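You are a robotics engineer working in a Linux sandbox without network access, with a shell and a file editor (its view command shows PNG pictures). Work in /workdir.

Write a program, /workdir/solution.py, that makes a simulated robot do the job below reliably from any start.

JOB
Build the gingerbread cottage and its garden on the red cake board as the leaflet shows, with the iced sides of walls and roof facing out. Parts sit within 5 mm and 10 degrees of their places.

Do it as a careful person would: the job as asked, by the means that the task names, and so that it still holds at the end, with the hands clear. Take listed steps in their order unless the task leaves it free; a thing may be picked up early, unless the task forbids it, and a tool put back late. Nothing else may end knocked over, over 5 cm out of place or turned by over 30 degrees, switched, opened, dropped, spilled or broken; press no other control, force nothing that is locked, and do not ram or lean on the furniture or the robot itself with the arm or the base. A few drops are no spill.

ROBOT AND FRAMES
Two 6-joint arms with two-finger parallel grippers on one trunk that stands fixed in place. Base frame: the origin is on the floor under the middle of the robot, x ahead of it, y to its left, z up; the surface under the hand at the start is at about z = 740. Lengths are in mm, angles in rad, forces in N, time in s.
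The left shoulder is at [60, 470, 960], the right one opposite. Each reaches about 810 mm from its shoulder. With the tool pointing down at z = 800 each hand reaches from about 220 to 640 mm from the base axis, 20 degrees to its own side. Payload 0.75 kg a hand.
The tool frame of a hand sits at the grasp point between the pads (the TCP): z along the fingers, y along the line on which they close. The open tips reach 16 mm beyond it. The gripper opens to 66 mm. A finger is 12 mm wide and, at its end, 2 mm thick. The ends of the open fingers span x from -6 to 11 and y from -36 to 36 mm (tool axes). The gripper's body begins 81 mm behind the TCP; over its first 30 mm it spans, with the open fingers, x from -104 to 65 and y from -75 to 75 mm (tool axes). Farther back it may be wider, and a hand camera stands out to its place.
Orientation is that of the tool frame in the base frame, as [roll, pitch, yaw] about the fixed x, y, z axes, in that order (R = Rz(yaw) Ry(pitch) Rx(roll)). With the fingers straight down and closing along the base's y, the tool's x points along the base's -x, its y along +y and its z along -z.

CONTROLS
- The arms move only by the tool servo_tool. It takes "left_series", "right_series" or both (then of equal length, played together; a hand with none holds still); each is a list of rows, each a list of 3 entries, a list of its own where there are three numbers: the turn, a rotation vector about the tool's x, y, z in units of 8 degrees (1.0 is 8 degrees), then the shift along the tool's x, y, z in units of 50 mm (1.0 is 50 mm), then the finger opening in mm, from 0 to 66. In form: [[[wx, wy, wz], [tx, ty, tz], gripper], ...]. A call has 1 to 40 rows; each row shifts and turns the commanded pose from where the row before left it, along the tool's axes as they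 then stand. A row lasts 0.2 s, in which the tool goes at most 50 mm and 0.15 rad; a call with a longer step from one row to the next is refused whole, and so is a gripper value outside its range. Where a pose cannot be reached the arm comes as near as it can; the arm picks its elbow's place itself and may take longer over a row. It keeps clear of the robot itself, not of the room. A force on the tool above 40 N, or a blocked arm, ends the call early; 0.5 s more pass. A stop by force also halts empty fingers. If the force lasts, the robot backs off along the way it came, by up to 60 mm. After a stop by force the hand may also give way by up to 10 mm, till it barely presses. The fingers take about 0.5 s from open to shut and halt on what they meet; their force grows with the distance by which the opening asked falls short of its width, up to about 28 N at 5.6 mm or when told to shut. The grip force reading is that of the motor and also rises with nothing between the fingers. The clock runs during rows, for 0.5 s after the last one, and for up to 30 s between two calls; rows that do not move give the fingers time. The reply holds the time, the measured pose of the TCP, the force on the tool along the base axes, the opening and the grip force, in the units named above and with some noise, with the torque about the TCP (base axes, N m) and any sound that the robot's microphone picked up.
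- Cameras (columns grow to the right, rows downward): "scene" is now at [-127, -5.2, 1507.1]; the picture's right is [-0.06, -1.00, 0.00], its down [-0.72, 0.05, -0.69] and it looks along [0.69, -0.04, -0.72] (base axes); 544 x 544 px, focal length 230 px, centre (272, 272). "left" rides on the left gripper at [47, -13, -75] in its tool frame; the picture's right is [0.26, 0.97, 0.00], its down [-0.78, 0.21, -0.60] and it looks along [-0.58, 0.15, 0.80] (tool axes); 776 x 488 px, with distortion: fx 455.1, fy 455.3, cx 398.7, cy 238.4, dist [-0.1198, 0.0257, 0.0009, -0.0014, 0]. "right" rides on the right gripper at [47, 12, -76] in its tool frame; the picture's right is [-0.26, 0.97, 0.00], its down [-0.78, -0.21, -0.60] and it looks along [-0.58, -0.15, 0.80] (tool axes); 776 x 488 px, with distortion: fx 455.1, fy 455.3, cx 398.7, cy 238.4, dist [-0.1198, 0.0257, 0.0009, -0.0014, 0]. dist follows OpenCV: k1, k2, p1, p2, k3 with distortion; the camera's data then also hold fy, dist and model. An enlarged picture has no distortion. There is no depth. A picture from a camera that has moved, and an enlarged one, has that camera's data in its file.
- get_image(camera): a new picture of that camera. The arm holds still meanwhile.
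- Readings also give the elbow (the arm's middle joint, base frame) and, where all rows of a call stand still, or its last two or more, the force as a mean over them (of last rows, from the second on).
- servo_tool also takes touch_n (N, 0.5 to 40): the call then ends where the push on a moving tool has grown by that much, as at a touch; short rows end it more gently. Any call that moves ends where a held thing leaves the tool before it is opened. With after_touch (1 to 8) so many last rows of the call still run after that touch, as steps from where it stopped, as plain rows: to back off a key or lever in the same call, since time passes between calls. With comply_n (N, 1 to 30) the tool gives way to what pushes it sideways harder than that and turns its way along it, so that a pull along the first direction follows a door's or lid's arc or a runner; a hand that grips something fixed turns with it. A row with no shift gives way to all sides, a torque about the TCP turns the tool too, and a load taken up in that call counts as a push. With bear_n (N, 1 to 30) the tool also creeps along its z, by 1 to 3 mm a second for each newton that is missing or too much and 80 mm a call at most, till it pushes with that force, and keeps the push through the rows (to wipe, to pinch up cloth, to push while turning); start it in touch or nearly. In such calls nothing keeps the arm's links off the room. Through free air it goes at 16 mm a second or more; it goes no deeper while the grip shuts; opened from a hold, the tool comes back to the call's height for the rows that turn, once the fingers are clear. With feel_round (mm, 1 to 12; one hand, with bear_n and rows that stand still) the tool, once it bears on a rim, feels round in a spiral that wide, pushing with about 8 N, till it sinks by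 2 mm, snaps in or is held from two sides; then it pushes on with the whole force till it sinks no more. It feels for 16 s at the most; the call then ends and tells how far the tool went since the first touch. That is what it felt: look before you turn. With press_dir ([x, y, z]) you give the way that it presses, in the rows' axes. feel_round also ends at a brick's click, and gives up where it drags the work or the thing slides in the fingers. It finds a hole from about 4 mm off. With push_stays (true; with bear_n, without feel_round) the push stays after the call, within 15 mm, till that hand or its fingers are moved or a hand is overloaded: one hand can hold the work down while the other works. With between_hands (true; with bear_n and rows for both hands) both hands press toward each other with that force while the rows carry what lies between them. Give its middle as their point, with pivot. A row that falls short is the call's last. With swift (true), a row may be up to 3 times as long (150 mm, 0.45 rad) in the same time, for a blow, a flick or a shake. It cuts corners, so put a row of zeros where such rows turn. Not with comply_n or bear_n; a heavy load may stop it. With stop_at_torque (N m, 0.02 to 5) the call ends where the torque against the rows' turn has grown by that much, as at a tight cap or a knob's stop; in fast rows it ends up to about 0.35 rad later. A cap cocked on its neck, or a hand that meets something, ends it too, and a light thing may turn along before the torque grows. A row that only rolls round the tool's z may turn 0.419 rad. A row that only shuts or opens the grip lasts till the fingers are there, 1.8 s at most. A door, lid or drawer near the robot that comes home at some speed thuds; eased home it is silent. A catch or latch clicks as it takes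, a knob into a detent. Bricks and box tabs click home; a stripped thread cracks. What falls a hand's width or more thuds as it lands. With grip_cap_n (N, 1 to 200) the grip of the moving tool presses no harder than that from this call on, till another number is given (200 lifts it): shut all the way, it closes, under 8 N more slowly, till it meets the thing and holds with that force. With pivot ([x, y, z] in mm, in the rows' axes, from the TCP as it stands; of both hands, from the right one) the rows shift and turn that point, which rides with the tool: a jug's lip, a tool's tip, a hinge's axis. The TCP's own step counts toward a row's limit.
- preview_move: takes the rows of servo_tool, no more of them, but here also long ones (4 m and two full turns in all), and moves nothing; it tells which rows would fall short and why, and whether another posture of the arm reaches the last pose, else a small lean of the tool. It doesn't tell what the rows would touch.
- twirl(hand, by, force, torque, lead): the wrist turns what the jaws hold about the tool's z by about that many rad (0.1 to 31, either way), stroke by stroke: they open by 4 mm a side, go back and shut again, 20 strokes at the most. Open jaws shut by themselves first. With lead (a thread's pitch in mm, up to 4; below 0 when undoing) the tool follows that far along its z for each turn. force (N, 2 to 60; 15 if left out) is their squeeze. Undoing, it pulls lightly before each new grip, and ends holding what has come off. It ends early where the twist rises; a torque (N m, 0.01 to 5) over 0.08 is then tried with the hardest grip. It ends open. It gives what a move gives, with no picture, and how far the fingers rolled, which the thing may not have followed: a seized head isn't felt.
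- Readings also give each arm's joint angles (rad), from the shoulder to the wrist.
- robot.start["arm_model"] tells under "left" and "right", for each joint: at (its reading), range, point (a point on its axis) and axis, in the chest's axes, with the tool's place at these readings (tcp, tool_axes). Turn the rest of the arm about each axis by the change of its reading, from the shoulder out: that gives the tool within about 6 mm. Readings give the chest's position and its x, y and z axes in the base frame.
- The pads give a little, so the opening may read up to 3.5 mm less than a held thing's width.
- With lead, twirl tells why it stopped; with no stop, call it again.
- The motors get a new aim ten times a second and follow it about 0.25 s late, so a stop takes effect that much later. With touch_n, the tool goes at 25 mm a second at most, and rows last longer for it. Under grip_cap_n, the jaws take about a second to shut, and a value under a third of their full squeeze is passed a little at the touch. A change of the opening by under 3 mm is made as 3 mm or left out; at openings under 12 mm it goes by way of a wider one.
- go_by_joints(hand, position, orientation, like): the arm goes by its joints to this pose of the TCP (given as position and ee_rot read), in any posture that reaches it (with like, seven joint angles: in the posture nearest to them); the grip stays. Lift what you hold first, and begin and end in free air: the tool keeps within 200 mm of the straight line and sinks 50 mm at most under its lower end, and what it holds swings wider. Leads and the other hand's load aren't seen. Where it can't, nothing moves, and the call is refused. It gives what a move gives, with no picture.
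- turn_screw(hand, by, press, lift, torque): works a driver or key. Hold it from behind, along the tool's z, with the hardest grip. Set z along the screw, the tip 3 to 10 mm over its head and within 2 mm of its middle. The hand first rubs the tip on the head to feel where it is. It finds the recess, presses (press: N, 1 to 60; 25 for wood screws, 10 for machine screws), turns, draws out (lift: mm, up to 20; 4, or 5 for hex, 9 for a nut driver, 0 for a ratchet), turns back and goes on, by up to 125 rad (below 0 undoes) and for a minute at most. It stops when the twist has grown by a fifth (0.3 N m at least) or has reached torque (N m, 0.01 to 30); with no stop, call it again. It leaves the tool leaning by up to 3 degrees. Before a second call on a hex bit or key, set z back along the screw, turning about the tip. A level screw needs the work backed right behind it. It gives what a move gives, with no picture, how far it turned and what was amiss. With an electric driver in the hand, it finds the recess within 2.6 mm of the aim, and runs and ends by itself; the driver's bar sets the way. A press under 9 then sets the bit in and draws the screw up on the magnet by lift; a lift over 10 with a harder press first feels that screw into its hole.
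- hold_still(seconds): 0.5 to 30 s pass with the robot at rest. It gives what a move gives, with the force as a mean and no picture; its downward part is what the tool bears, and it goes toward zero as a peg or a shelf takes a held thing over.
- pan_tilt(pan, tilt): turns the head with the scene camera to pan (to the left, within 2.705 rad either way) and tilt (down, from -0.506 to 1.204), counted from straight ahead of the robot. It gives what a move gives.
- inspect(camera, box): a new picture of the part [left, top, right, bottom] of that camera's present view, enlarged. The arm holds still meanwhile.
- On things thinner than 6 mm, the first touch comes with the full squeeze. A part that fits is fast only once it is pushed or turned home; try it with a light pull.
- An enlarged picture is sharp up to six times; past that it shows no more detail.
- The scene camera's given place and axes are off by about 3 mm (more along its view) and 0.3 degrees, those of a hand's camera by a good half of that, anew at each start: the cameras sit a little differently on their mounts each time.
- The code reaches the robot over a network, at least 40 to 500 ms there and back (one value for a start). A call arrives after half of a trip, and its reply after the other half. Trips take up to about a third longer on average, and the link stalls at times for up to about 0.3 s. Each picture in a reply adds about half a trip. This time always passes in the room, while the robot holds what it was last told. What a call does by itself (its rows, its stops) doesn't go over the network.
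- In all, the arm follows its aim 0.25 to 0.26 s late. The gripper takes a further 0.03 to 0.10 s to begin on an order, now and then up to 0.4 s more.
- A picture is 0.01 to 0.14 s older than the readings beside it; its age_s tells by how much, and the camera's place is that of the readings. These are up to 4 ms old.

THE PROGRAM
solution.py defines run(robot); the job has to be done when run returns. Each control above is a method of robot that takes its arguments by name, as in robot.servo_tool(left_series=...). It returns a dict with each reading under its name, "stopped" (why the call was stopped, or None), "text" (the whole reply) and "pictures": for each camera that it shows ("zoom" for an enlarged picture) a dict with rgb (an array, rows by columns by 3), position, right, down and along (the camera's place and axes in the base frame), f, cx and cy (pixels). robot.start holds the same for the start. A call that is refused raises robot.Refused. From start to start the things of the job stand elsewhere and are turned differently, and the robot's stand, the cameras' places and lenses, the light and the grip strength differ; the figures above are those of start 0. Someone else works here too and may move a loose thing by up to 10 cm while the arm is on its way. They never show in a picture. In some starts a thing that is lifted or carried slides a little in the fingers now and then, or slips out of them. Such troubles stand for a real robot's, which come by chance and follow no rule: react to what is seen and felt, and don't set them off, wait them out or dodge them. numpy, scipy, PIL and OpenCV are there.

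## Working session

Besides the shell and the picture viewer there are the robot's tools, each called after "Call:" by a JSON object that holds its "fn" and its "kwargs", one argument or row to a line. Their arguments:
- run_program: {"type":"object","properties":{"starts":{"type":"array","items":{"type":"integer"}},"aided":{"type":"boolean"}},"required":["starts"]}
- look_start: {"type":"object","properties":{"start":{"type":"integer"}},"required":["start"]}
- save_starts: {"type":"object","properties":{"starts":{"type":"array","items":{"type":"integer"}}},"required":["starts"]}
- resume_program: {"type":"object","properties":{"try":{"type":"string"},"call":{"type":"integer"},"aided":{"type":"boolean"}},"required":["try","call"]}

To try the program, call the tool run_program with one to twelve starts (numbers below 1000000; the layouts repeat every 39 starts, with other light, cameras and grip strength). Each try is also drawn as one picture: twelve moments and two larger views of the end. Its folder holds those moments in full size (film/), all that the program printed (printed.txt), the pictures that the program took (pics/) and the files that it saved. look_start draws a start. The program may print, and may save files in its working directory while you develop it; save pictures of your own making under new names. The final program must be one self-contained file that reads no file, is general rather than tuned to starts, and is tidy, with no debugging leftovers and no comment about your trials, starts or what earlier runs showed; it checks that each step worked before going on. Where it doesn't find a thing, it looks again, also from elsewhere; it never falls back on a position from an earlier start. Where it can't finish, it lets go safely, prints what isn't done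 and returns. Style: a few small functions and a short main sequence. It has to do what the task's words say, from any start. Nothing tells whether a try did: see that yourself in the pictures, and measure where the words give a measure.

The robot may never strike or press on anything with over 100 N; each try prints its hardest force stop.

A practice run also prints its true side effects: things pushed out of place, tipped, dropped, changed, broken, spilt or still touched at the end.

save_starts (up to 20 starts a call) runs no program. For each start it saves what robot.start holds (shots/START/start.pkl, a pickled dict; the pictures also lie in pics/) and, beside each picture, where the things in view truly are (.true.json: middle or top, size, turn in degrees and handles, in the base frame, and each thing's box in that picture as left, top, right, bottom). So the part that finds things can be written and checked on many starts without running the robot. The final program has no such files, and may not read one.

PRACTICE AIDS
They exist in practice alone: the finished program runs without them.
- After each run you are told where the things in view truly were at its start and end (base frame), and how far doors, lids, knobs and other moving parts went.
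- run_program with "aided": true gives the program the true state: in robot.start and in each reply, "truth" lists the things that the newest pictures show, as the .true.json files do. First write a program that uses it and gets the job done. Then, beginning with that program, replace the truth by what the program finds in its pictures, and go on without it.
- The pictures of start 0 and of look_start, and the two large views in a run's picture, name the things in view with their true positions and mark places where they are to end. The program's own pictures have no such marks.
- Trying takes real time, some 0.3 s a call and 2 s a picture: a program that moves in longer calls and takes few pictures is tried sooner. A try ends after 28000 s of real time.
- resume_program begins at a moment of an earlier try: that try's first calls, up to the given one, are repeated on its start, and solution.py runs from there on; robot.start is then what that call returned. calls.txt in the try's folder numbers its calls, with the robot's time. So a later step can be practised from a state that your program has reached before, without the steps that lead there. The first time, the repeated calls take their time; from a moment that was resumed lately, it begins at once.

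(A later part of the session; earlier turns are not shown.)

```bash
cd /workdir && cat src/f_bench.py
```

```text
# ---------------------------------------------------------------- the table and what is on it

ON_TABLE = np.array([1, 1, 0.01, 0.01, 0.01, 0.35])
RESTING = np.array([1.5, 1.5, 1, 2, 2, 2])
SIGHT = 105
DBG = __import__('os').environ.get('DBG')


def plates(table):
    """The cake board, the rack and the tray, each with the rings or the holder by which it can be drawn."""
    board, rack, tray = board_shape(), rack_shape(), tray_shape()
    return [Part(name, shape, grasps, Site(table, np.eye(4), 0), leeway=2 * ON_TABLE) for name, shape, grasps in (
        ('board', board, handles([RING_PLACES[2] @ shift(y=-30)], 42)),
        ('rack', rack, handles(RACK_SLOTS[:2], 18)),
        ('tray', tray, handles([TRAY_RINGS[1] @ shift(y=25)], 33)))]


def batch(name, shape, grasping, sites, holders=(), edges=(), **more):
    """Parts of one kind, one for each site. Those without a holder to start in have to be found."""
    grasps = grasping(shape, *edges)
    parts = [Part(name, shape, grasps, site, **more) for site in sites]
    for part, holder in zip(parts, holders):
        part.parent, part.local = holder.parent, holder.local
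    return parts


def sites(plate, places, stroke=0, **more):
    return [Site(plate, place, stroke, **more) for place in places]


def cottage(board, rack):
    """The parts of the cottage, in the leaflet's order."""
    sides, ends = HOUSE @ turn(Z, [180, 0]), HOUSE @ turn(Z, [-90, 90]) @ shift(y=-45)
    slopes = sides @ shift(z=PEAK) @ turn(X, SLOPE - 90) @ shift(y=-3, z=-91.7)
    slots, nest = sites(rack, RACK_SLOTS), sites(rack, [RACK_CHIMNEY], 6)
    walls = batch('side wall', wall_shape(), cookie_grasps, sites(board, sides @ shift(y=-45), 9), slots,
                  edges=(56.8, (42, 50, 58), 16.3, 3.5))
    front, back = sites(board, ends, 66, bearers=walls)
    edges = (56.8, (10, 17, 24), 16.3, 3.5)
    gables = (batch('door gable', gable_shape(True), cookie_grasps, [front], slots[4:], edges)
              + batch('window gable', gable_shape(False), cookie_grasps, [back], slots[5:], edges))
    door = batch('door', door_shape(), cookie_grasps, sites(board, [DOOR_PLACE], 11.5), sites(rack, [RACK_DOOR]),
                 edges=(0, (10, 22), 24, 14), stopovers=sites(board, FENCE_PLACES, 11.5), alike=2)
    roofs = batch('roof panel', roof_shape(), cookie_grasps, sites(board, slopes, 10, way_out=-Y, bearers=gables),
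                  slots[2:], edges=(57.3, [47.7], 15.5, 4.5))
    ridge = sites(board, [HOUSE @ shift(z=PEAK - 4.8) @ ACROSS], 12, bearers=roofs)
    return walls + gables + door + roofs + batch('chimney', chimney_shape(), chimney_grasps, ridge, nest,
                                                 stopovers=nest, alike=2)


def garden(board, tray):
    """The parts of the garden, in the leaflet's order."""
    slots, beds = sites(board, FENCE_PLACES, 11.5), sites(board, RING_PLACES, 5.5, play=0.8)
    cones, rings = sites(tray, TRAY_CONES, 16.3, play=0.7), sites(tray, TRAY_RINGS, 4.2, play=0.8)
    return (batch('tree', tree_shape(), cookie_grasps, sites(board, TREE_PLACES, 12), sites(tray, TRAY_TREES[::-1]),
                  edges=(0, [8], 18, 14), stopovers=slots, alike=2)
            + batch('lollipop', lollipop_shape(), lollipop_grasps, sites(board, LOLLIPOP_PLACES, 16.3, play=0.7),
                    stopovers=cones, alike=18)
            + batch('fence', fence_shape(), cookie_grasps, slots, sites(tray, TRAY_FENCES[::-1]),
                    edges=(0, (10, 20), 54, 11), stopovers=slots, alike=2)
            + batch('purple gumdrop', gumdrop_shape(PURPLE), gumdrop_grasps, beds[:2], stopovers=rings, alike=18)
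            + batch('yellow gumdrop', gumdrop_shape(YELLOW), gumdrop_grasps, beds[2:], stopovers=rings, alike=18))


class Bench:
    """The robot and its model of the table."""

    def __init__(self, robot):
        self.troubles = Setback, robot.Refused
        self.hands = left, right = Hand(robot, 'left'), Hand(robot, 'right')
        left.other, right.other = right, left
        self.eye = Camera(robot, 'scene', None, camera_pose(robot.start['pictures']['scene']))
        self.table = Body('table')
        self.board, self.rack, self.tray = self.plates = plates(self.table)
        self.fixtures = [Body('trunk', Shape(box(60, 180, -600, 600, 825, 835, DARK), 12), sharp=False),
                         Body('leaflet', leaflet_shape(), sharp=False)]
        self.parts = cottage(self.board, self.rack) + garden(self.board, self.tray)

    def bodies(self, *left_out):
        """All that has been found, but for these bodies."""
        arms = [piece for hand in self.hands if hand not in left_out for piece in hand.pieces()]
        things = [thing for thing in self.plates + self.parts if thing.parent and self.holder(thing) not in left_out]
        return arms + [thing for thing in things if thing not in left_out] + self.fixtures

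    def holder(self, part):
        return next((hand for hand in self.hands if hand.load is part), None)

    def is_free(self, site):
        return all(norm((part.centre - site.pose[:3, 3])[:2]) > 25 for part in self.parts if part.parent)

    def plan(self, part, site):
        """The best way to get a part to a site, or else to a stopover on the way there."""
        hand, obstacles = self.holder(part), Obstacles(self.bodies(part, *self.hands))

        def planner(site):
            return Planner(part, site, self.hands, obstacles, (self.board.centre * (1, 0.5, 1)) + (-65, 0, 50))

        def leg(planner):
            return planner.from_hold(hand) if hand else planner.from_rest(part.pose, self.way_out(part))

        last = planner(site)
        plan = leg(last)
        options = [(plan.cost, plan, site)]
        for stop in filter(self.is_free, part.stopovers):
            if min(cost for cost, *_ in options) > 2 * DETOUR + 1:
                plan = leg(planner(stop))
                options.append((plan.cost + DETOUR + last.from_rest(stop.pose, LIFT * Z).cost, plan, stop))
        cost, plan, site = min(options, key=lambda option: option[0])
        if not np.isfinite(cost):
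            raise Setback(f'no way to bring the {part.name} to its place')
        return plan, site

    def handle(self, plate, goal):
        """The best hold by which to slide a plate to a goal."""
        obstacles, grasps = Obstacles(self.bodies(plate, *self.hands)), plate.grasps
        costs = [access(hand, plate.pose[None], grasps, LIFT * Z, obstacles)[0] + hand.strain(goal @ grasps.tools)
                 for hand in self.hands]
        plan = cheapest(Plan(cost.min(), grasps.hold(hand, cost.argmin())) for hand, cost in zip(self.hands, costs))
        if not np.isfinite(plan.cost):
            raise Setback(f'no hold on the {plate.name}')
        return plan.hold

    def way_out(self, part):
        """The straight move that frees a part from where it is."""
        site = part.site
        if norm((part.pose - site.pose)[:3, 3]) < site.stroke + 5:
            return (site.seat(site.stroke + HOVER) - site.seat())[:3, 3]
        return LIFT * Z

    def travel(self, hand, tool):
        goal = hand.angles_for(tool)
        if abs(goal - hand.angles).max() > 0.06:
            hand.follow(route(hand, goal, Obstacles(self.bodies(hand))), pace=38)

    def park(self, *hands):
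        for hand in hands:
            self.travel(hand, frame(-Z, -X, SHOULDER[hand.side] + (240, 0, 50)))

    def find_plate(self, plate):
        view = self.eye.snap(plate.centre, 200)
        if careful_fit([view], self.bodies(), {plate: 10 * ON_TABLE}, plate).support(plate) < DOUBTFUL:
            raise Setback(f'the {plate.name} is not to be seen')
        return view

    def survey(self):
        """Finds the board by its colour and the two plates beside it, and lines up the head's camera."""
        self.park(*self.hands)
        view = self.eye.snap((480, 0, TABLE), 450)
        spots = view.spots(patches(colour_map(view, self.fixtures[:1], RED))[0], view.depths(self.fixtures[:1]) - 14)
        middle = np.append((spots.min(0) + spots.max(0))[:2] / 2, TABLE + PLATE)
        for plate, side in zip(self.plates, (0, 1, -1)):
            plate.put(shift(*middle + side * 287 * Y - abs(side) * 10 * X), self.table)
        self.fixtures[1].local = shift(*middle)
        views = [self.find_plate(plate) for plate in self.plates]
        Fit(views, self.bodies(), {self.eye: (3, 3, 5, 0.3, 0.3, 0.3)} | dict.fromkeys(self.plates, 3 * ON_TABLE), rough=())
        for plate in self.plates:
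            plate.site.local = plate.local

    def calibrate(self, hand):
        """Finds an arm's bias and how its camera sits."""
        self.travel(hand, frame(-Z, -X, SHOULDER[hand.side] * (0, 0.4, 1) + (self.board.centre[0] - 150) * X))
        views = [self.eye.snap(hand.fingers[0].centre, SIGHT), hand.camera.snap(hand.pose[:3, 3], SIGHT)]
        for doubt in (3, 1):
            careful_fit(views, self.bodies(), {hand: doubt * BIAS_SIGMA, hand.camera: (1.5, 1.5, 1.5, 0.05, 0.05, 0.05)},
                        hand.fingers[0])
        self.park(hand)

    def snaps(self, body, hands):
        radius = max(body.shape.radius, SIGHT)
        return [camera.snap(body.centre, radius) for camera in [self.eye] + [hand.camera for hand in hands]]

    def look(self, part, hands):
        """Fits the hands, the part and what lies round it to new pictures."""
        holder, wobble = self.holder(part), 3 if part.is_round else 1
        free = {hand: hand.doubt * BIAS_SIGMA for hand in hands}
        free |= {holder.pinch: (2, 0.3, 2, wobble, 3, wobble)} if holder else {part: part.leeway}
        near = {body: 0.3 * RESTING for body in part.site.bearers if norm(body.centre - part.centre) < 150}
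        near |= {plate: 0.5 * ON_TABLE for plate in self.plates if 0 < norm(plate.centre - part.centre) < 190}
        fit = careful_fit(self.snaps(part, hands), self.bodies(), free, part, near)
        for hand in hands:
            hand.doubt = 0.3
        return fit

    def viewpoint(self, hand, part, clear_of=()):
        """The pose of a free hand in which its camera adds most to what the head sees of a part."""
        centre, obstacles = part.centre, Obstacles([*self.bodies(hand), *clear_of])
        ways = RANDOM.normal(size=(6000, 3))
        ways[:, 2] = abs(ways[:, 2]) + 0.4
        eyes = centre + unit(ways) * RANDOM.uniform(240, 420, (6000, 1))
        tools = frame(centre - eyes, RANDOM.normal(size=eyes.shape), eyes) @ inv(hand.camera.local)
        strains = hand.strain(tools)
        tools = tools[np.argsort(strains + RANDOM.random(6000))[:min(np.isfinite(strains).sum(), 80)]]
        points, margins = hand.hull(tools, np.full(len(tools), WIDE_OPEN))
        tools = tools[obstacles.room(points[:, ::4], margins[::4], 45) >= 45][:20]
        free, blurs = {part: np.full(6, 3.0), hand: BIAS_SIGMA}, []
        for tool in tools:
            hand.show(joints_for(hand.side, tool), WIDE_OPEN)
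            views = [camera.foresee(centre, SIGHT) for camera in (self.eye, hand.camera)]
            rates = np.concatenate([Outline(view, self.bodies(), 4).rates(free) for view in views])
            blurs.append(np.diag(inv(rates.T @ rates + np.eye(12)))[:6].sum())
        hand.show(hand.angles, hand.opening)
        return tools[np.argmin(blurs)] if blurs else None

    def watch(self, part, foreseen=None):
        """Brings a free hand's camera to bear on a part, as it will be with its holder in the foreseen pose.

        Gives the hands that see it.
        """
        holder, clear_of = self.holder(part), []
        hand = holder.other if holder else min(self.hands, key=lambda hand: norm(SHOULDER[hand.side] - part.centre))
        if foreseen is not None:
            clear_of = [Body(piece.name, piece.shape, None, piece.pose) for piece in holder.pieces()]
            holder.show(holder.angles_for(foreseen), holder.opening)
        tool = self.viewpoint(hand, part, clear_of)
        hand.other.show(hand.other.angles, hand.other.opening)
        if tool is not None:
            if not holder:
                self.park(hand.other)
            hand.grip(WIDE_OPEN)
            self.travel(hand, tool)
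        return [hand] * (tool is not None) + [holder] * bool(holder)

    def views_of_table(self):
        """Pictures of the whole table, from the head first and then from the hands."""
        self.park(*self.hands)
        yield self.eye.snap(self.board.site.pose[:3, 3], 450)
        for plate in self.plates:
            for hand in self.watch(plate):
                self.look(plate, [hand])
                yield hand.camera.snap(plate.centre, 300)

    def sightings(self, part, view):
        """Spots on the table where a view shows a part's colour that the model doesn't account for."""
        depths = view.depths(self.bodies(part)) - 0.6 * part.shape.radius
        found = [view.spots(patch, depths).mean(0) for patch in patches(colour_map(view, self.bodies(part), part.shape.colour))]
        return [spot for spot in found if (abs(spot - self.board.site.pose[:3, 3] + 45 * X) < (235, 550, 130)).all()][:3]

    def lies_on(self, plate, points, margin=-3):
        return (abs(apply(inv(plate.pose), points)[..., :2]) < plate.shape.edges.max((0, 1))[:2] + margin).all(-1)

    def steadiness(self, part):
        """Favours poses in which a part lies low and doesn't sink into what is under it."""
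        points = apply(part.pose, part.shape.cloud)
        floor = TABLE + PLATE * np.any([self.lies_on(plate, points) for plate in self.plates], 0)
        height = apply(part.pose, part.shape.heart)[2] - TABLE + (floor - points[:, 2]).max().clip(0)
        return np.exp(-height / p('kk', 16))

    def recognise(self, part, views, spot, former):
        """Gives a part the pose near a spot that suits the views best, and tells its support."""
        heart, pivot = shift(*part.shape.heart), Body('pivot')
        silhouette = Silhouette(views, self.bodies(part), part.shape)
        found, starts, fits = silhouette.guesses(spot), [former @ heart], []
        for guess in [frame(Z, found[0, :3, 0], found[0, :3, 3]), *found]:
            distances, degrees = gap(guess @ part.turns[:, None], np.array(starts))
            if len(starts) < 30 and ((distances > 8) | (degrees > 22)).all():
                starts.append(guess)
        part.parent, part.local = pivot, inv(heart)
        hands = {view.camera.parent: 0.3 * BIAS_SIGMA for view in views[1:]}
        before = snapshot(hands)
        for pivot.local in starts:
            restore(before)
            fit = Fit(views, self.bodies(), {pivot: (2, 2, 2, 6, 6, 6)}, hands, rough=(8, 4)[part.is_round:])
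            cover = silhouette.cover(pivot.local[None], 0.7)[0]
            if DBG: print(f'   ev {fit.evidence(part):.0f} sup {fit.support(part):.2f} cover {cover:.3f} st {self.steadiness(part):.2f}',pivot.local[:3,3],np.round(pivot.local[:3,2]*10))
            fits.append((max(fit.evidence(part), 0.1) * cover * self.steadiness(part), fit))
        best = max(fits, key=lambda pair: pair[0])[1]
        restore(best.state)
        return best.support(part)

    def identify(self, part, spot):
        """Looks at a spot from two sides, and tells whether the part is there."""
        holder, former, parent = self.holder(part), part.pose, part.parent
        if norm(part.centre - spot) > 30:
            part.put(shift(*spot - part.shape.middle), self.table)
        try:
            hands = self.watch(part)
            views = self.snaps(part, hands)
            careful_fit(views, self.bodies(part), {hand: hand.doubt * BIAS_SIGMA for hand in hands}, self.board)
            if self.recognise(part, views, spot, former) < 0.45:
                return False
            bases = [plate for plate in self.plates if self.lies_on(plate, apply(part.pose, part.shape.heart))]
            former, parent = part.pose, holder.pinch if holder else (bases + [self.table])[0]
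            return True
        finally:
            part.put(former, parent)

    def find(self, part):
        """Makes sure of where a part is: where it was thought to be, or else anywhere on the table."""
        holders = [hand for hand in self.hands if hand.load is part]
        if part.parent:
            if self.look(part, holders).support(part) > DOUBTFUL:
                return
            if not holders:
                self.park(*self.hands)
                for plate in self.plates:
                    self.find_plate(plate)
            if self.identify(part, part.centre):
                return
        if not holders:
            part.parent = None
            for view in self.views_of_table():
                if any(self.identify(part, spot) for spot in self.sightings(part, view)):
                    return
        raise Setback(f'the {part.name} is not to be found')
```

```bash
cd /workdir && cat src/g_skills.py; cat dev/fake.py dev/build.py
```

```text
# ---------------------------------------------------------------- skills

IN_REACH = 440


def foot(part, site):
    """The points of a part that go into a site first."""
    heights = part.shape.cloud @ site.way_out
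    return thinned(part.shape.cloud[heights < heights.min() + 5], 6)


def misfit(part, site):
    """How high each point of a part's foot is over its seat, and how far the foot is off its way in."""
    points = foot(part, site)
    offsets = apply(inv(upright_seat(part, site)) @ part.pose, points) - points
    heights = offsets @ site.way_out
    return heights, norm(offsets - np.outer(heights, site.way_out), axis=1).max()


def upright_seat(part, site, height=0):
    """The pose at this height over a seat; a round part keeps its turn about its own axis."""
    seat = site.seat(height)
    return frame(seat[:3, 2], part.pose[:3, 0], seat[:3, 3]) if part.is_round else seat


def is_seated(bench, part, site):
    middle = shift(*part.shape.middle)
    distances, degrees = gap(site.pose @ part.turns @ middle, part.pose @ middle)
    aligned = part.pose[2, 2] > 0.98 if part.is_round else degrees.min() < 8
    return not bench.holder(part) and distances.min() < 3.5 and aligned


def see(bench, part, hands):
    if bench.look(part, hands).support(part) < DOUBTFUL:
        raise Setback(f'the {part.name} is not where it was thought to be')


def close_on(bench, part, hold, onlookers=()):
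    """Brings open fingers round a part by sight and shuts them."""
    hand, play = hold.hand, min((hold.opening - hold.width) / 4, 2)
    hand.hold = hold
    hand.grip(hold.opening)
    bench.travel(hand, part.pose @ hold.tool @ shift(z=-STANDOFF))
    standoff = hand.pose
    try:
        for back in (22, *(14, 12) * (play < 2), 0, 0, 0):
            see(bench, part, [hand, *onlookers])
            distance, degrees = gap(hand.pose @ shift(*PAD), part.pose @ hold.tool @ shift(*PAD))
            if distance < play and degrees < 4:
                break
            hand.home_in(part.pose @ hold.tool @ shift(z=-back))
        hand.grip(0)
        if not hold.width - 4 < hand.opening < hold.width + 3:
            raise Setback(f'the fingers missed the {part.name}')
    except Setback:
        hand.grip(hold.opening)
        hand.steer(standoff)
        raise


def take(bench, part, hold, onlookers=()):
    close_on(bench, part, hold, onlookers)
    hand = hold.hand
    hand.load, hand.pinch.local = part, shift(*PAD)
    part.put(hand.pose @ inv(hold.tool), hand.pinch)


def let_go(hand):
    """Opens the fingers and draws them away."""
    hand.load = None
    hand.grip(hand.hold.opening)
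    hand.steer(hand.pose @ shift(z=-STANDOFF))


def pick_up(bench, part, hold):
    way_out, part.home = bench.way_out(part), (part.parent, part.local)
    take(bench, part, hold)
    hold.hand.steer(shift(*way_out) @ hold.hand.pose)


def hand_over(bench, part, meeting, hold):
    giver = hold.hand.other
    bench.travel(giver, meeting)
    see(bench, part, [giver])
    take(bench, part, hold, [giver])
    let_go(giver)


def ease_in(bench, part, hand, site):
    """Lines a part up over a site and lowers it in steps, with a look and a correction at each."""
    def tool_at(height):
        return upright_seat(part, site, height) @ inv(part.pose) @ hand.pose

    def look():
        see(bench, part, hands)
        return misfit(part, site)

    bench.travel(hand, tool_at(site.stroke + HOVER))
    hands, stalls = bench.watch(part, tool_at(site.stroke / 2)), 0
    try:
        heights, aside = look()
        for above in (12, 6, 4, 4, 4, 4, 4):
            points = apply(inv(hand.pose) @ part.pose, foot(part, site))
            hand.home_in(tool_at(site.stroke + above), points, site.pose[:3, :3] @ site.way_out)
            heights, aside = look()
            if aside < site.play and heights.mean() < site.stroke + 8:
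                break
        while heights.mean() > 2 or heights.max() > 4.5:
            height, before = max(heights.mean() - 22, -1), heights.mean()
            hand.steer(tool_at(height), pace=5)
            heights, aside = look()
            stalls += heights.mean() > min(height + 4, before - 2)
            if stalls > 2 or aside > 4:
                raise Setback(f'the {part.name} has caught on its way in')
    except Setback:
        hand.steer(tool_at(site.stroke + HOVER))
        raise
    part.put(part.pose, site.parent)
    let_go(hand)
    see(bench, part, hands)


def notice_losses(bench):
    """Fingers that have shut fully have lost their part. It is first looked for where it came from."""
    for hand in bench.hands:
        if hand.load and hand.opening < 1.5:
            if hand.load.rides_on(hand):
                hand.load.parent, hand.load.local = hand.load.home
            hand.load = None
            hand.steer(shift(z=30) @ hand.pose)


def advance(bench, part, site):
    """Takes a part one stage nearer to a site."""
    holder = bench.holder(part)
    plan, site = bench.plan(part, site)
    bench.park(plan.hold.hand.other)
    if not holder:
        return pick_up(bench, part, plan.hold)
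    part.put(holder.pose @ inv(plan.hold.tool), holder.pinch)
    return hand_over(bench, part, plan.meeting, plan.taker) if plan.taker else ease_in(bench, part, holder, site)


def install(bench, part, site):
    """Works on a part till it is seen to sit in a site."""
    for _ in range(25):
        try:
            notice_losses(bench)
            bench.find(part)
            if is_seated(bench, part, site):
                return
            advance(bench, part, site)
        except bench.troubles as trouble:
            print(f'Trying again: {trouble}.')
    raise Setback(f'the {part.name} could not be set in its place')


def drag(bench, plate, goal):
    hold = bench.handle(plate, goal)
    hand, give = hold.hand, 8 * unit((goal - plate.pose)[:3, 3])
    bench.park(hand.other)
    close_on(bench, plate, hold)
    start = hand.pose
    try:
        hand.steer(shift(*give) @ goal @ inv(plate.pose) @ start, pace=6)
        hand.steer(shift(*-give) @ hand.pose)
    finally:
        plate.local = shift(*(hand.pose - start)[:2, 3]) @ plate.local
        let_go(hand)


def slide(bench, plate, goal):
    """Slides a plate over the table to a goal, once the loose parts in its way have been put up."""
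    for _ in range(6):
        if gap(plate.pose, goal)[0] < 20:
            return
        ways = np.linspace(0, (goal - plate.pose)[:3, 3], 10)
        for part in bench.parts:
            if part.parent is bench.table and bench.lies_on(plate, part.centre - ways, margin=5).any():
                install(bench, part, next(filter(bench.is_free, part.stopovers), part.site))
        with suppress(*bench.troubles):
            drag(bench, plate, goal)
        bench.park(*bench.hands)
        bench.find_plate(plate)
    print(f'The {plate.name} would not slide to its place.')


def draw_near(bench, plate):
    slide(bench, plate, shift(min(IN_REACH - plate.pose[0, 3], 0)) @ plate.pose)


def push_back(bench, plate):
    slide(bench, plate, plate.site.pose)


def build(bench):
    """Follows the leaflet. The board and the rack are drawn near for the work and put back before its end."""
    def install_all(parts):
        for part in parts:
            install(bench, part, part.site)

    for part in bench.parts:
        with suppress(Setback):
            bench.find(part)
    draw_near(bench, bench.board)
    install_all(bench.parts[:2])
    draw_near(bench, bench.rack)
    install_all(bench.parts[2:-2])
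    push_back(bench, bench.rack)
    push_back(bench, bench.board)
    install_all(bench.parts[-2:])
    bench.park(*bench.hands)
    install_all(bench.parts)


def run(robot):
    bench = Bench(robot)
    try:
        bench.survey()
        for hand in bench.hands:
            bench.calibrate(hand)
        build(bench)
    except bench.troubles as trouble:
        print(f'Stopped: {trouble}.')
    bench.park(*bench.hands)
# a kinematic stand-in for the robot, to catch plain bugs: fake.py START
import sys;sys.path.insert(0,'/workdir/dev')
from lib import *
import pt
n=int(sys.argv[1]);os.makedirs('/workdir/tmp/fake',exist_ok=True);os.chdir('/workdir/tmp/fake')
from pt import *
class Fake:
    Refused=ZeroDivisionError
    def __init__(s,n):
        s.start=R(n).start;s.W=setup(n);s.t=0;rng=np.random.default_rng(n)
        s.cmd={h.side:tool_pose(h.side,h.joints) for h in s.W.hands}
        for h in s.W.hands: h.nudge(rng.normal(size=6)*[.7,.7,.7,2,2,2])
        for part in s.W.parts:
            if not part.parent: part.put(s.W.tray.pose@shift(rng.uniform(-130,-90),rng.uniform(-100,100)),s.W.tray)
    def reply(s):
        r=dict(stopped=None,text='',t=s.t,pictures={})
        for h in s.W.hands: r[h.side+'_joint angles']=np.insert(h.joints.round(3),2,0);r[h.side+'_opening']=h.opening;r[h.side+'_position']=tool_pose(h.side,h.joints)[:3,3]
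        return r
    def servo_tool(s,**k):
        for h in s.W.hands:
            for w,t,g in k.get(h.side+'_series',[]):
                assert norm(w)*8<=8.59 and norm(t)<=1,(w,t)
                s.cmd[h.side]=s.cmd[h.side]@pose(Rotation.from_rotvec(np.radians(8)*np.array(w)).as_matrix(),np.array(t)*50);s.t+=.2
                q=joints_for(h.side,s.cmd[h.side]);rr=norm((apply(s.cmd[h.side],-HAND*Z)-SHOULDER[h.side])[:2]);b=np.array([4.2,max(0.026*rr,8),5.8,2,1,5])/1000;h.joints=h.joints.clip(q-b,q+b)
                if g==0 and not h.load:
                    for part in s.W.parts+s.W.plates:
                        if part.shape.radius>150 and h.opening<30: continue
                        c=apply(inv(h.pose)@part.pose,part.shape.cloud)-PAD;c=c[(abs(c[:,0])<5)&(abs(c[:,2])<5)&(abs(c[:,1])<h.opening/2-5*(part in s.W.plates))]
                        if len(c): h.load=part;h.opening=np.ptp(c[:,1]);part.put(part.pose,h);break
                    else: h.opening=0
                elif g:
                    if h.load and h.load.parent is h: h.load.put(h.load.pose,s.W.table if h.load in s.W.plates else s.W.board)
                    h.load=None;h.opening=g
                h.show(h.angles,h.opening)
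        s.t+=.7;return s.reply()
    def inspect(s,camera,box):
        cam={'scene':s.W.eye,'left':s.W.hands[0].camera,'right':s.W.hands[1].camera}[camera];z=cam.whole.size[0]/(box[2]-box[0]);cx,cy=(cam.whole.centre-box[:2])*z
        pic=dict(rgb=cam.whole.rgb,f=cam.whole.focal*z,cx=cx,cy=cy);keys,col,_=View(cam,pic).render(s.W.bodies(),1);pic['rgb']=cv2.GaussianBlur(col[keys&0xFFFF],(0,0),.8).astype(np.uint8)
        return dict(stopped=None,text='',pictures={'zoom':pic})
ns={};exec(compile(open('/workdir/solution.py').read(),'solution.py','exec'),ns);ns['run'](Fake(n))
# build.py dev [ONLY] [extra file] | final
import sys,re;sys.path.insert(0,'/workdir/dev')
from lib import *
s=source()
s=re.sub(r"\bp\('(\w+)', (-?[\d.]+)\)",lambda m:'%g'%round(PARAMS.get(m[1],float(m[2])),1),s)
if sys.argv[1]=='dev':
    s="import os\nfor _k in('OMP_NUM_THREADS','OPENBLAS_NUM_THREADS'): os.environ[_k]='1'\n"+s+f"\nONLY={sys.argv[2] if len(sys.argv)>2 else None}\n"+open('/workdir/dev/state.py').read()+open('/workdir/dev/hooks.py').read()+''.join(open(f).read() for f in sys.argv[3:])
open('/workdir/solution.py','w').write(s);compile(s,'solution.py','exec');print(len(s.split('\n')),'lines')
```

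```bash
cd /workdir && cat dev/hooks.py dev/state.py dev/rec.py; tail -30 tmp/fake/dev.log | cut -c1-220
```

```text
# ================================================================ DEV HOOKS
import pickle as _pk, time as _tm, traceback as _tb, os as _os, functools as _ft
cv2.setNumThreads(1)
np.set_printoptions(precision=1,suppress=True,linewidth=250)
_D=dict(n=0,t=0,B=None,truth=None,log=None,pk=None)
def _say(*a):
    print(f"[{_D['n']} {_D['t']:.0f}s]",*a,file=_D['log'],flush=True)
def _rec(**k): _pk.dump(dict(k,n=_D['n'],t=_D['t']),_D['pk']);_D['pk'].flush()
class _Robot:
    def __init__(s,r): s.r=r;s.start=r.start;s.Refused=r.Refused
    def __getattr__(s,name):
        def call(**k):
            r=getattr(s.r,name)(**k);_D['n']+=1;_D['t']=r.get('t',_D['t'])
            if r.get('truth'): _D['truth']=r['truth']
            for p_ in r['pictures'].values(): p_['n']=_D['n']
            odd=[l for l in r['text'].split('\n') if any(w in l for w in('heard','stopped','reach','body'))]
            if odd: _say('!!',odd)
            if name!='inspect': _rec(kind='call',name=name,r={a:b for a,b in r.items() if a not in('pictures','text','truth')},aims=[h.aim for h in _D['B'].hands] if _D['B'] else None,ways=[h.lead for h in _D['B'].hands] if _D['B'] else None,side=[a[0] for a in k if 'series' in a])
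            return r
        return call
def _wrap(owner,name,around):
    f=owner[name] if isinstance(owner,dict) else getattr(owner,name)
    g=_ft.wraps(f)(lambda *a,**k: around(f,*a,**k))
    owner.__setitem__(name,g) if isinstance(owner,dict) else setattr(owner,name,g)
def _init(f,s,*a): f(s,*a);_D['B']=s
_wrap(Bench,'__init__',_init)
def _view(f,s,camera,picture): f(s,camera,picture);s.n=picture.get('n')
_wrap(View,'__init__',_view)
def _dev(a,b):
    d=inv(a)@b;return np.r_[b[:3,3]-a[:3,3],np.degrees(a[:3,:3]@rotation_vector(d))]
def _fit(f,views,bodies,sought,subject,steady={}):
    B=_D['B'];pre=get_state(B);K={id(v):k for k,v in nodes_of(B).items()};p0={n:n.pose for n in sought};t=_tm.process_time();s0=subject.pose@shift(*subject.shape.middle)
    fit=f(views,bodies,sought,subject,steady)
    tr=''
    if _D['truth'] and subject in B.parts and subject.parent:
        c=min(_D['truth'],key=lambda t:norm(np.array(t['centre'])-subject.centre));tr=f"est-true {subject.centre-c['centre']} tilt {c['tilt']}"
    _rec(kind='fit',pre=pre,post=get_state(B),views=[(K[id(v.camera)],v.n) for v in views],sought={K[id(n)]:s for n,s in sought.items()},steady={K[id(n)]:s for n,s in steady.items()},subject=K.get(id(subject)),truth=_D['truth'],support=fit.support(subject))
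    _say(f"   fit {subject.name} sup {fit.support(subject):.2f} agr",' '.join(f'{fit.agreement(v):.2f}' for v in views),f"w{fit.sigmas[0]/list(sought.values())[0][0] if sought else 0:.0f} cpu {_tm.process_time()-t:.1f}",'moved',_dev(s0,subject.pose@shift(*subject.shape.middle)),
         ' '.join(f'{K[id(n)]} {_dev(p0[n],n.pose) if n in B.hands else _dev(pre[K[id(n)]][1],n.local)}' for n in sought if n is not subject),tr)
    return fit
_wrap(globals(),'careful_fit',_fit)
def _fp(f,s,plate):
    r=f(s,plate);_say(f'plate {plate.name} at {plate.pose[:2,3]} off home {_dev(plate.site.pose,plate.pose)}');return r
_wrap(Bench,'find_plate',_fp)
def _steer(f,s,target,*a,**k):
    d=_dev(s.pose,target);n=_D['n'];f(s,target,*a,**k);_say(f'   steer {s.side} {d} left {_dev(target,s.pose)} calls {_D["n"]-n}')
_wrap(Hand,'steer',_steer)
def _home(f,s,target,points=PAD[None],*a):
    n=_D['n'];f(s,target,points,*a);m=shift(*points.mean(0));_say(f'   home {s.side} left {_dev(target@m,s.pose@m)} calls {_D["n"]-n}')
_wrap(Hand,'home_in',_home)
def _travel(f,s,hand,tool):
    n=_D['n'];t=_tm.process_time();f(s,hand,tool)
    if n!=_D['n']: _say(f'   travel {hand.side} to {tool[:3,3]} z {np.round(tool[:3,2]*10)} left {_dev(tool,hand.pose)} q {np.round(hand.joints*10)} bias {np.degrees(hand.bias)} cpu {_tm.process_time()-t:.1f}')
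_wrap(Bench,'travel',_travel)
def _plan(f,s,part,site):
    t=_tm.process_time();plan,to=f(s,part,site)
    _say(f"plan {part.name} {plan.hold.hand.side} cost {plan.cost:.1f} pad {apply(plan.hold.tool,PAD)} w {plan.hold.width}",f'-> pad {apply(plan.taker.tool,PAD)}' if plan.taker else '','STOPOVER'*(to is not site),f'cpu {_tm.process_time()-t:.1f}');return plan,to
_wrap(Bench,'plan',_plan)
def _grip(f,s,o):
    n=_D['n'];f(s,o)
    if n!=_D['n'] and o==0: _say(f'   shut {s.side} {s.opening}')
_wrap(Hand,'grip',_grip)
def _misfit(f,*a): r=f(*a);_say(f'      misfit h {r[0].mean():.1f} max {r[0].max():.1f} aside {r[1]:.1f}');return r
_wrap(globals(),'misfit',_misfit)
def _named(f,*a,**k):
    _say(f.__name__,*[x.name for x in a if isinstance(x,Body)])
    try: return f(*a,**k)
    except Setback as e: _say('SETBACK',f.__name__,e);raise
for _n in('pick_up','hand_over','ease_in','let_go','drag'):
    if _n in globals(): _wrap(globals(),_n,_named)
def _advance(f,*a,**k):
    try: return f(*a,**k)
    except Setback as e: _say('SETBACK',e);raise
_wrap(globals(),'advance',_advance)
def _install(f,B,part,*a):
    i=B.parts.index(part)
    if ONLY is not None and i not in ONLY: return True
    t=_D['t'];r=f(B,part,*a);m=shift(*part.shape.middle);_say('=====' if _D['t']>t else '-----',i,part.name,f"{_D['t']-t:.0f}s",_dev(min(part.site.pose@part.turns,key=lambda a:gap(a,part.pose)[1])@m,part.pose@m));return r
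_wrap(globals(),'install',_install)
_wrap(Bench,'find',_advance)
def _snaps(f,s,body,hands):
    _D['views']=f(s,body,hands);_D['pre']=get_state(s);return _D['views']
_wrap(Bench,'snaps',_snaps)
def _identify(f,s,part,spot):
    t=_tm.process_time();former=(part.parent is not None,part.pose);r=f(s,part,spot);K={id(v):k for k,v in nodes_of(s).items()};tr=''
    if _D['truth']:
        c=min(_D['truth'],key=lambda t:norm(np.array(t['centre'])-part.centre));tr=f"est-true {part.centre-c['centre']} tilt {c['tilt']} {c['name']}"
    _rec(kind='fit',what='identify',spot=spot,former=former,pre=_D['pre'],post=get_state(s),views=[(K[id(v.camera)],v.n) for v in _D['views']],subject=K[id(part)],truth=_D['truth'],support=0,ok=r)
    _say(f'identify {part.name} {r} at {part.centre} tilt {np.degrees(np.arccos(part.pose[2,2])):.0f} on',part.parent and part.parent.name,f'cpu {_tm.process_time()-t:.1f}',tr);return r
_wrap(Bench,'identify',_identify)
_run=run
def run(robot):
    _D['log']=open('dev.log','w');_D['pk']=open('dev.pkl','wb');_pk.dump(robot.start,open('start.pkl','wb'))
    try: (globals().get('experiment') or _run)(_Robot(robot))
    except Exception: _say(_tb.format_exc());print(_tb.format_exc()[-700:])
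    _say('END cpu',_tm.process_time());_rec(kind='end',post=get_state(_D['B']))
# shared by the run hooks and the offline tools
def nodes_of(B):
    N={'eye':B.eye,'table':B.table,'trunk':B.fixtures[0],'leaflet':B.fixtures[1]}
    N.update({p.name:p for p in B.plates});N.update({f'p{i}':p for i,p in enumerate(B.parts)})
    for h in B.hands: N.update({h.side:h,h.side+'.pinch':h.pinch,h.side+'.cam':h.camera})
    return N
def get_state(B):
    N=nodes_of(B);K={id(v):k for k,v in N.items()}
    S={k:(K.get(id(v.parent)),v.local.copy()) for k,v in N.items()}
    S['homes']=[p.site.local for p in B.plates]
    S['hands']=[dict(joints=h.joints,bias=h.bias,opening=h.opening,doubt=h.doubt,aim=h.aim,lead=h.lead,jaws=h.jaws,hold=h.hold and tuple(h.hold[1:]),load=K.get(id(h.load))) for h in B.hands]
    return S
def set_state(B,S):
    N=nodes_of(B)
    for k,v in N.items(): v.parent,v.local=N.get(S[k][0]),S[k][1].copy()
    for p_,m in zip(B.plates,S.get('homes',[])): p_.site.local=m
    for h,d in zip(B.hands,S['hands']): vars(h).update(d);h.load=N.get(d['load']);h.hold=d.get('hold') and Hold(h,*d['hold']);h.show(h.angles,h.opening)
# offline access to a run's records
import sys;sys.path.insert(0,'/workdir/dev')
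from lib import *
use(globals(),'abcdefgh');exec(open('/workdir/dev/state.py').read())
np.set_printoptions(precision=1,suppress=True,linewidth=220)
def folder(run): return sorted(glob.glob(f"/workdir/runs/{run}*"))[0]
def records(run):
    out=[];f=open(folder(run)+'/dev.pkl','rb')
    while True:
        try: out.append(pickle.load(f))
        except Exception: return out
class Run:
    Refused=KeyError
    def __init__(s,run):
        s.dir=folder(run);s.start=pickle.load(open(s.dir+'/start.pkl','rb'));s.B=Bench(s);s.N=nodes_of(s.B);s.recs=records(run);s.fits=[r for r in s.recs if r['kind']=='fit']
        s.pic=dict(zip([int(l.split()[0]) for l in open(s.dir+'/calls.txt') if 'inspect' in l],sorted(f[:-4] for f in glob.glob(s.dir+'/pics/*_zoom.png'))))
    def fit(s,n): return [r for r in s.fits if r['n']>=n][0]
    def views(s,r): return [View(s.N[c],load(s.pic[n])) for c,n in r['views']]
    def refit(s,r):
        set_state(s.B,r['pre']);V=s.views(r);return V,careful_fit(V,s.B.bodies(),{s.N[k]:v for k,v in r['sought'].items()},s.N[r['subject']],{s.N[k]:v for k,v in r['steady'].items()})
def dev(a,b):
    d=inv(a)@b;return np.r_[b[:3,3]-a[:3,3],np.degrees(a[:3,:3]@rotation_vector(d))]
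if __name__=='__main__':
    # rec.py RUN pre|post|raw|refit cols scale n...
    R=Run(sys.argv[1]);ims=[];labs=[];sc=float(sys.argv[4])
    for a in sys.argv[5:]:
        n,_,sel=a.partition(':');r=R.fit(int(n))
        if sys.argv[2]=='refit': V,f=R.refit(r);print(n,f.support(R.N[r['subject']]),[round(f.agreement(v),2) for v in V])
        else: set_state(R.B,r['pre' if sys.argv[2]=='pre' else 'post']);V=R.views(r)
        for i,(v,(c,k)) in enumerate(zip(V,r['views'])):
            if sel and str(i) not in sel: continue
            im=v.rgb[...,::-1].copy() if sys.argv[2]=='raw' else overlay(v,R.B.bodies())
            ims.append(cv2.resize(im,None,fx=sc,fy=sc,interpolation=cv2.INTER_AREA));labs.append(f'{k} {c}')
    montage(ims,int(sys.argv[3]),'/workdir/tmp/a.png',labs)
[432 582s] SETBACK no way to bring the window gable to its place
[433 582s]    fit window gable sup 0.98 agr 0.99 w1 cpu 0.1 moved [-0.1 -0.   0.  -0.   0.  -0. ]  
[433 582s] SETBACK no way to bring the window gable to its place
[434 582s]    fit window gable sup 0.98 agr 0.99 w1 cpu 0.1 moved [ 0. -0. -0.  0. -0.  0.]  
[434 582s] SETBACK no way to bring the window gable to its place
[435 582s]    fit window gable sup 0.98 agr 0.99 w1 cpu 0.1 moved [ 0. -0.  0.  0. -0. -0.]  
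[435 582s] SETBACK no way to bring the window gable to its place
[436 582s]    fit window gable sup 0.98 agr 0.99 w1 cpu 0.1 moved [ 0.  0. -0. -0.  0.  0.]  
[436 582s] SETBACK no way to bring the window gable to its place
[437 582s]    fit window gable sup 0.98 agr 0.99 w1 cpu 0.1 moved [-0. -0.  0.  0. -0. -0.]  
[437 582s] SETBACK no way to bring the window gable to its place
[438 582s]    fit window gable sup 0.98 agr 0.99 w1 cpu 0.1 moved [ 0.  0.  0. -0. -0.  0.]  
[438 582s] SETBACK no way to bring the window gable to its place
[439 582s]    fit window gable sup 0.98 agr 0.99 w1 cpu 0.1 moved [ 0.  0. -0.  0. -0.  0.]  
[439 582s] SETBACK no way to bring the window gable to its place
[440 582s]    fit window gable sup 0.98 agr 0.99 w1 cpu 0.1 moved [ 0.  0. -0. -0.  0. -0.]  
[440 582s] SETBACK no way to bring the window gable to its place
[441 582s]    fit window gable sup 0.98 agr 0.99 w1 cpu 0.1 moved [ 0.  0. -0.  0. -0.  0.]  
[441 582s] SETBACK no way to bring the window gable to its place
[442 582s]    fit window gable sup 0.98 agr 0.99 w1 cpu 0.1 moved [-0.  0. -0.  0.  0. -0.]  
[442 582s] SETBACK no way to bring the window gable to its place
[443 582s]    fit window gable sup 0.98 agr 0.99 w1 cpu 0.1 moved [ 0.  0.  0. -0. -0. -0.]  
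[443 582s] SETBACK no way to bring the window gable to its place
[444 582s]    fit window gable sup 0.98 agr 0.99 w1 cpu 0.1 moved [ 0.  0. -0.  0.  0. -0.]  
[444 582s] SETBACK no way to bring the window gable to its place
[445 582s]    fit window gable sup 0.98 agr 0.99 w1 cpu 0.1 moved [-0. -0. -0. -0.  0.  0.]  
[445 582s] SETBACK no way to bring the window gable to its place
[446 586s]    travel left to [ 300.  470. 1010.] z [ -0.  -0. -10.] left [ 3.5 -2.9 -1.8 -0.2  0.7  0.2] q [ 0. -4. 21.  0. 14. -0.] bias [ 0.1 -0.1  0.4  0.2 -1.   0.8] cpu 0.1
[447 591s]    travel right to [ 300. -470. 1010.] z [ -0.  -0. -10.] left [ 2.   1.5 -0.3  0.2  0.1 -0.1] q [-0. -4. 21.  0. 14.  0.] bias [ 0.9  0.6 -0.5 -2.5 -1.3  0.1] cpu 0.4
[447 591s] END cpu 83.253942106
```

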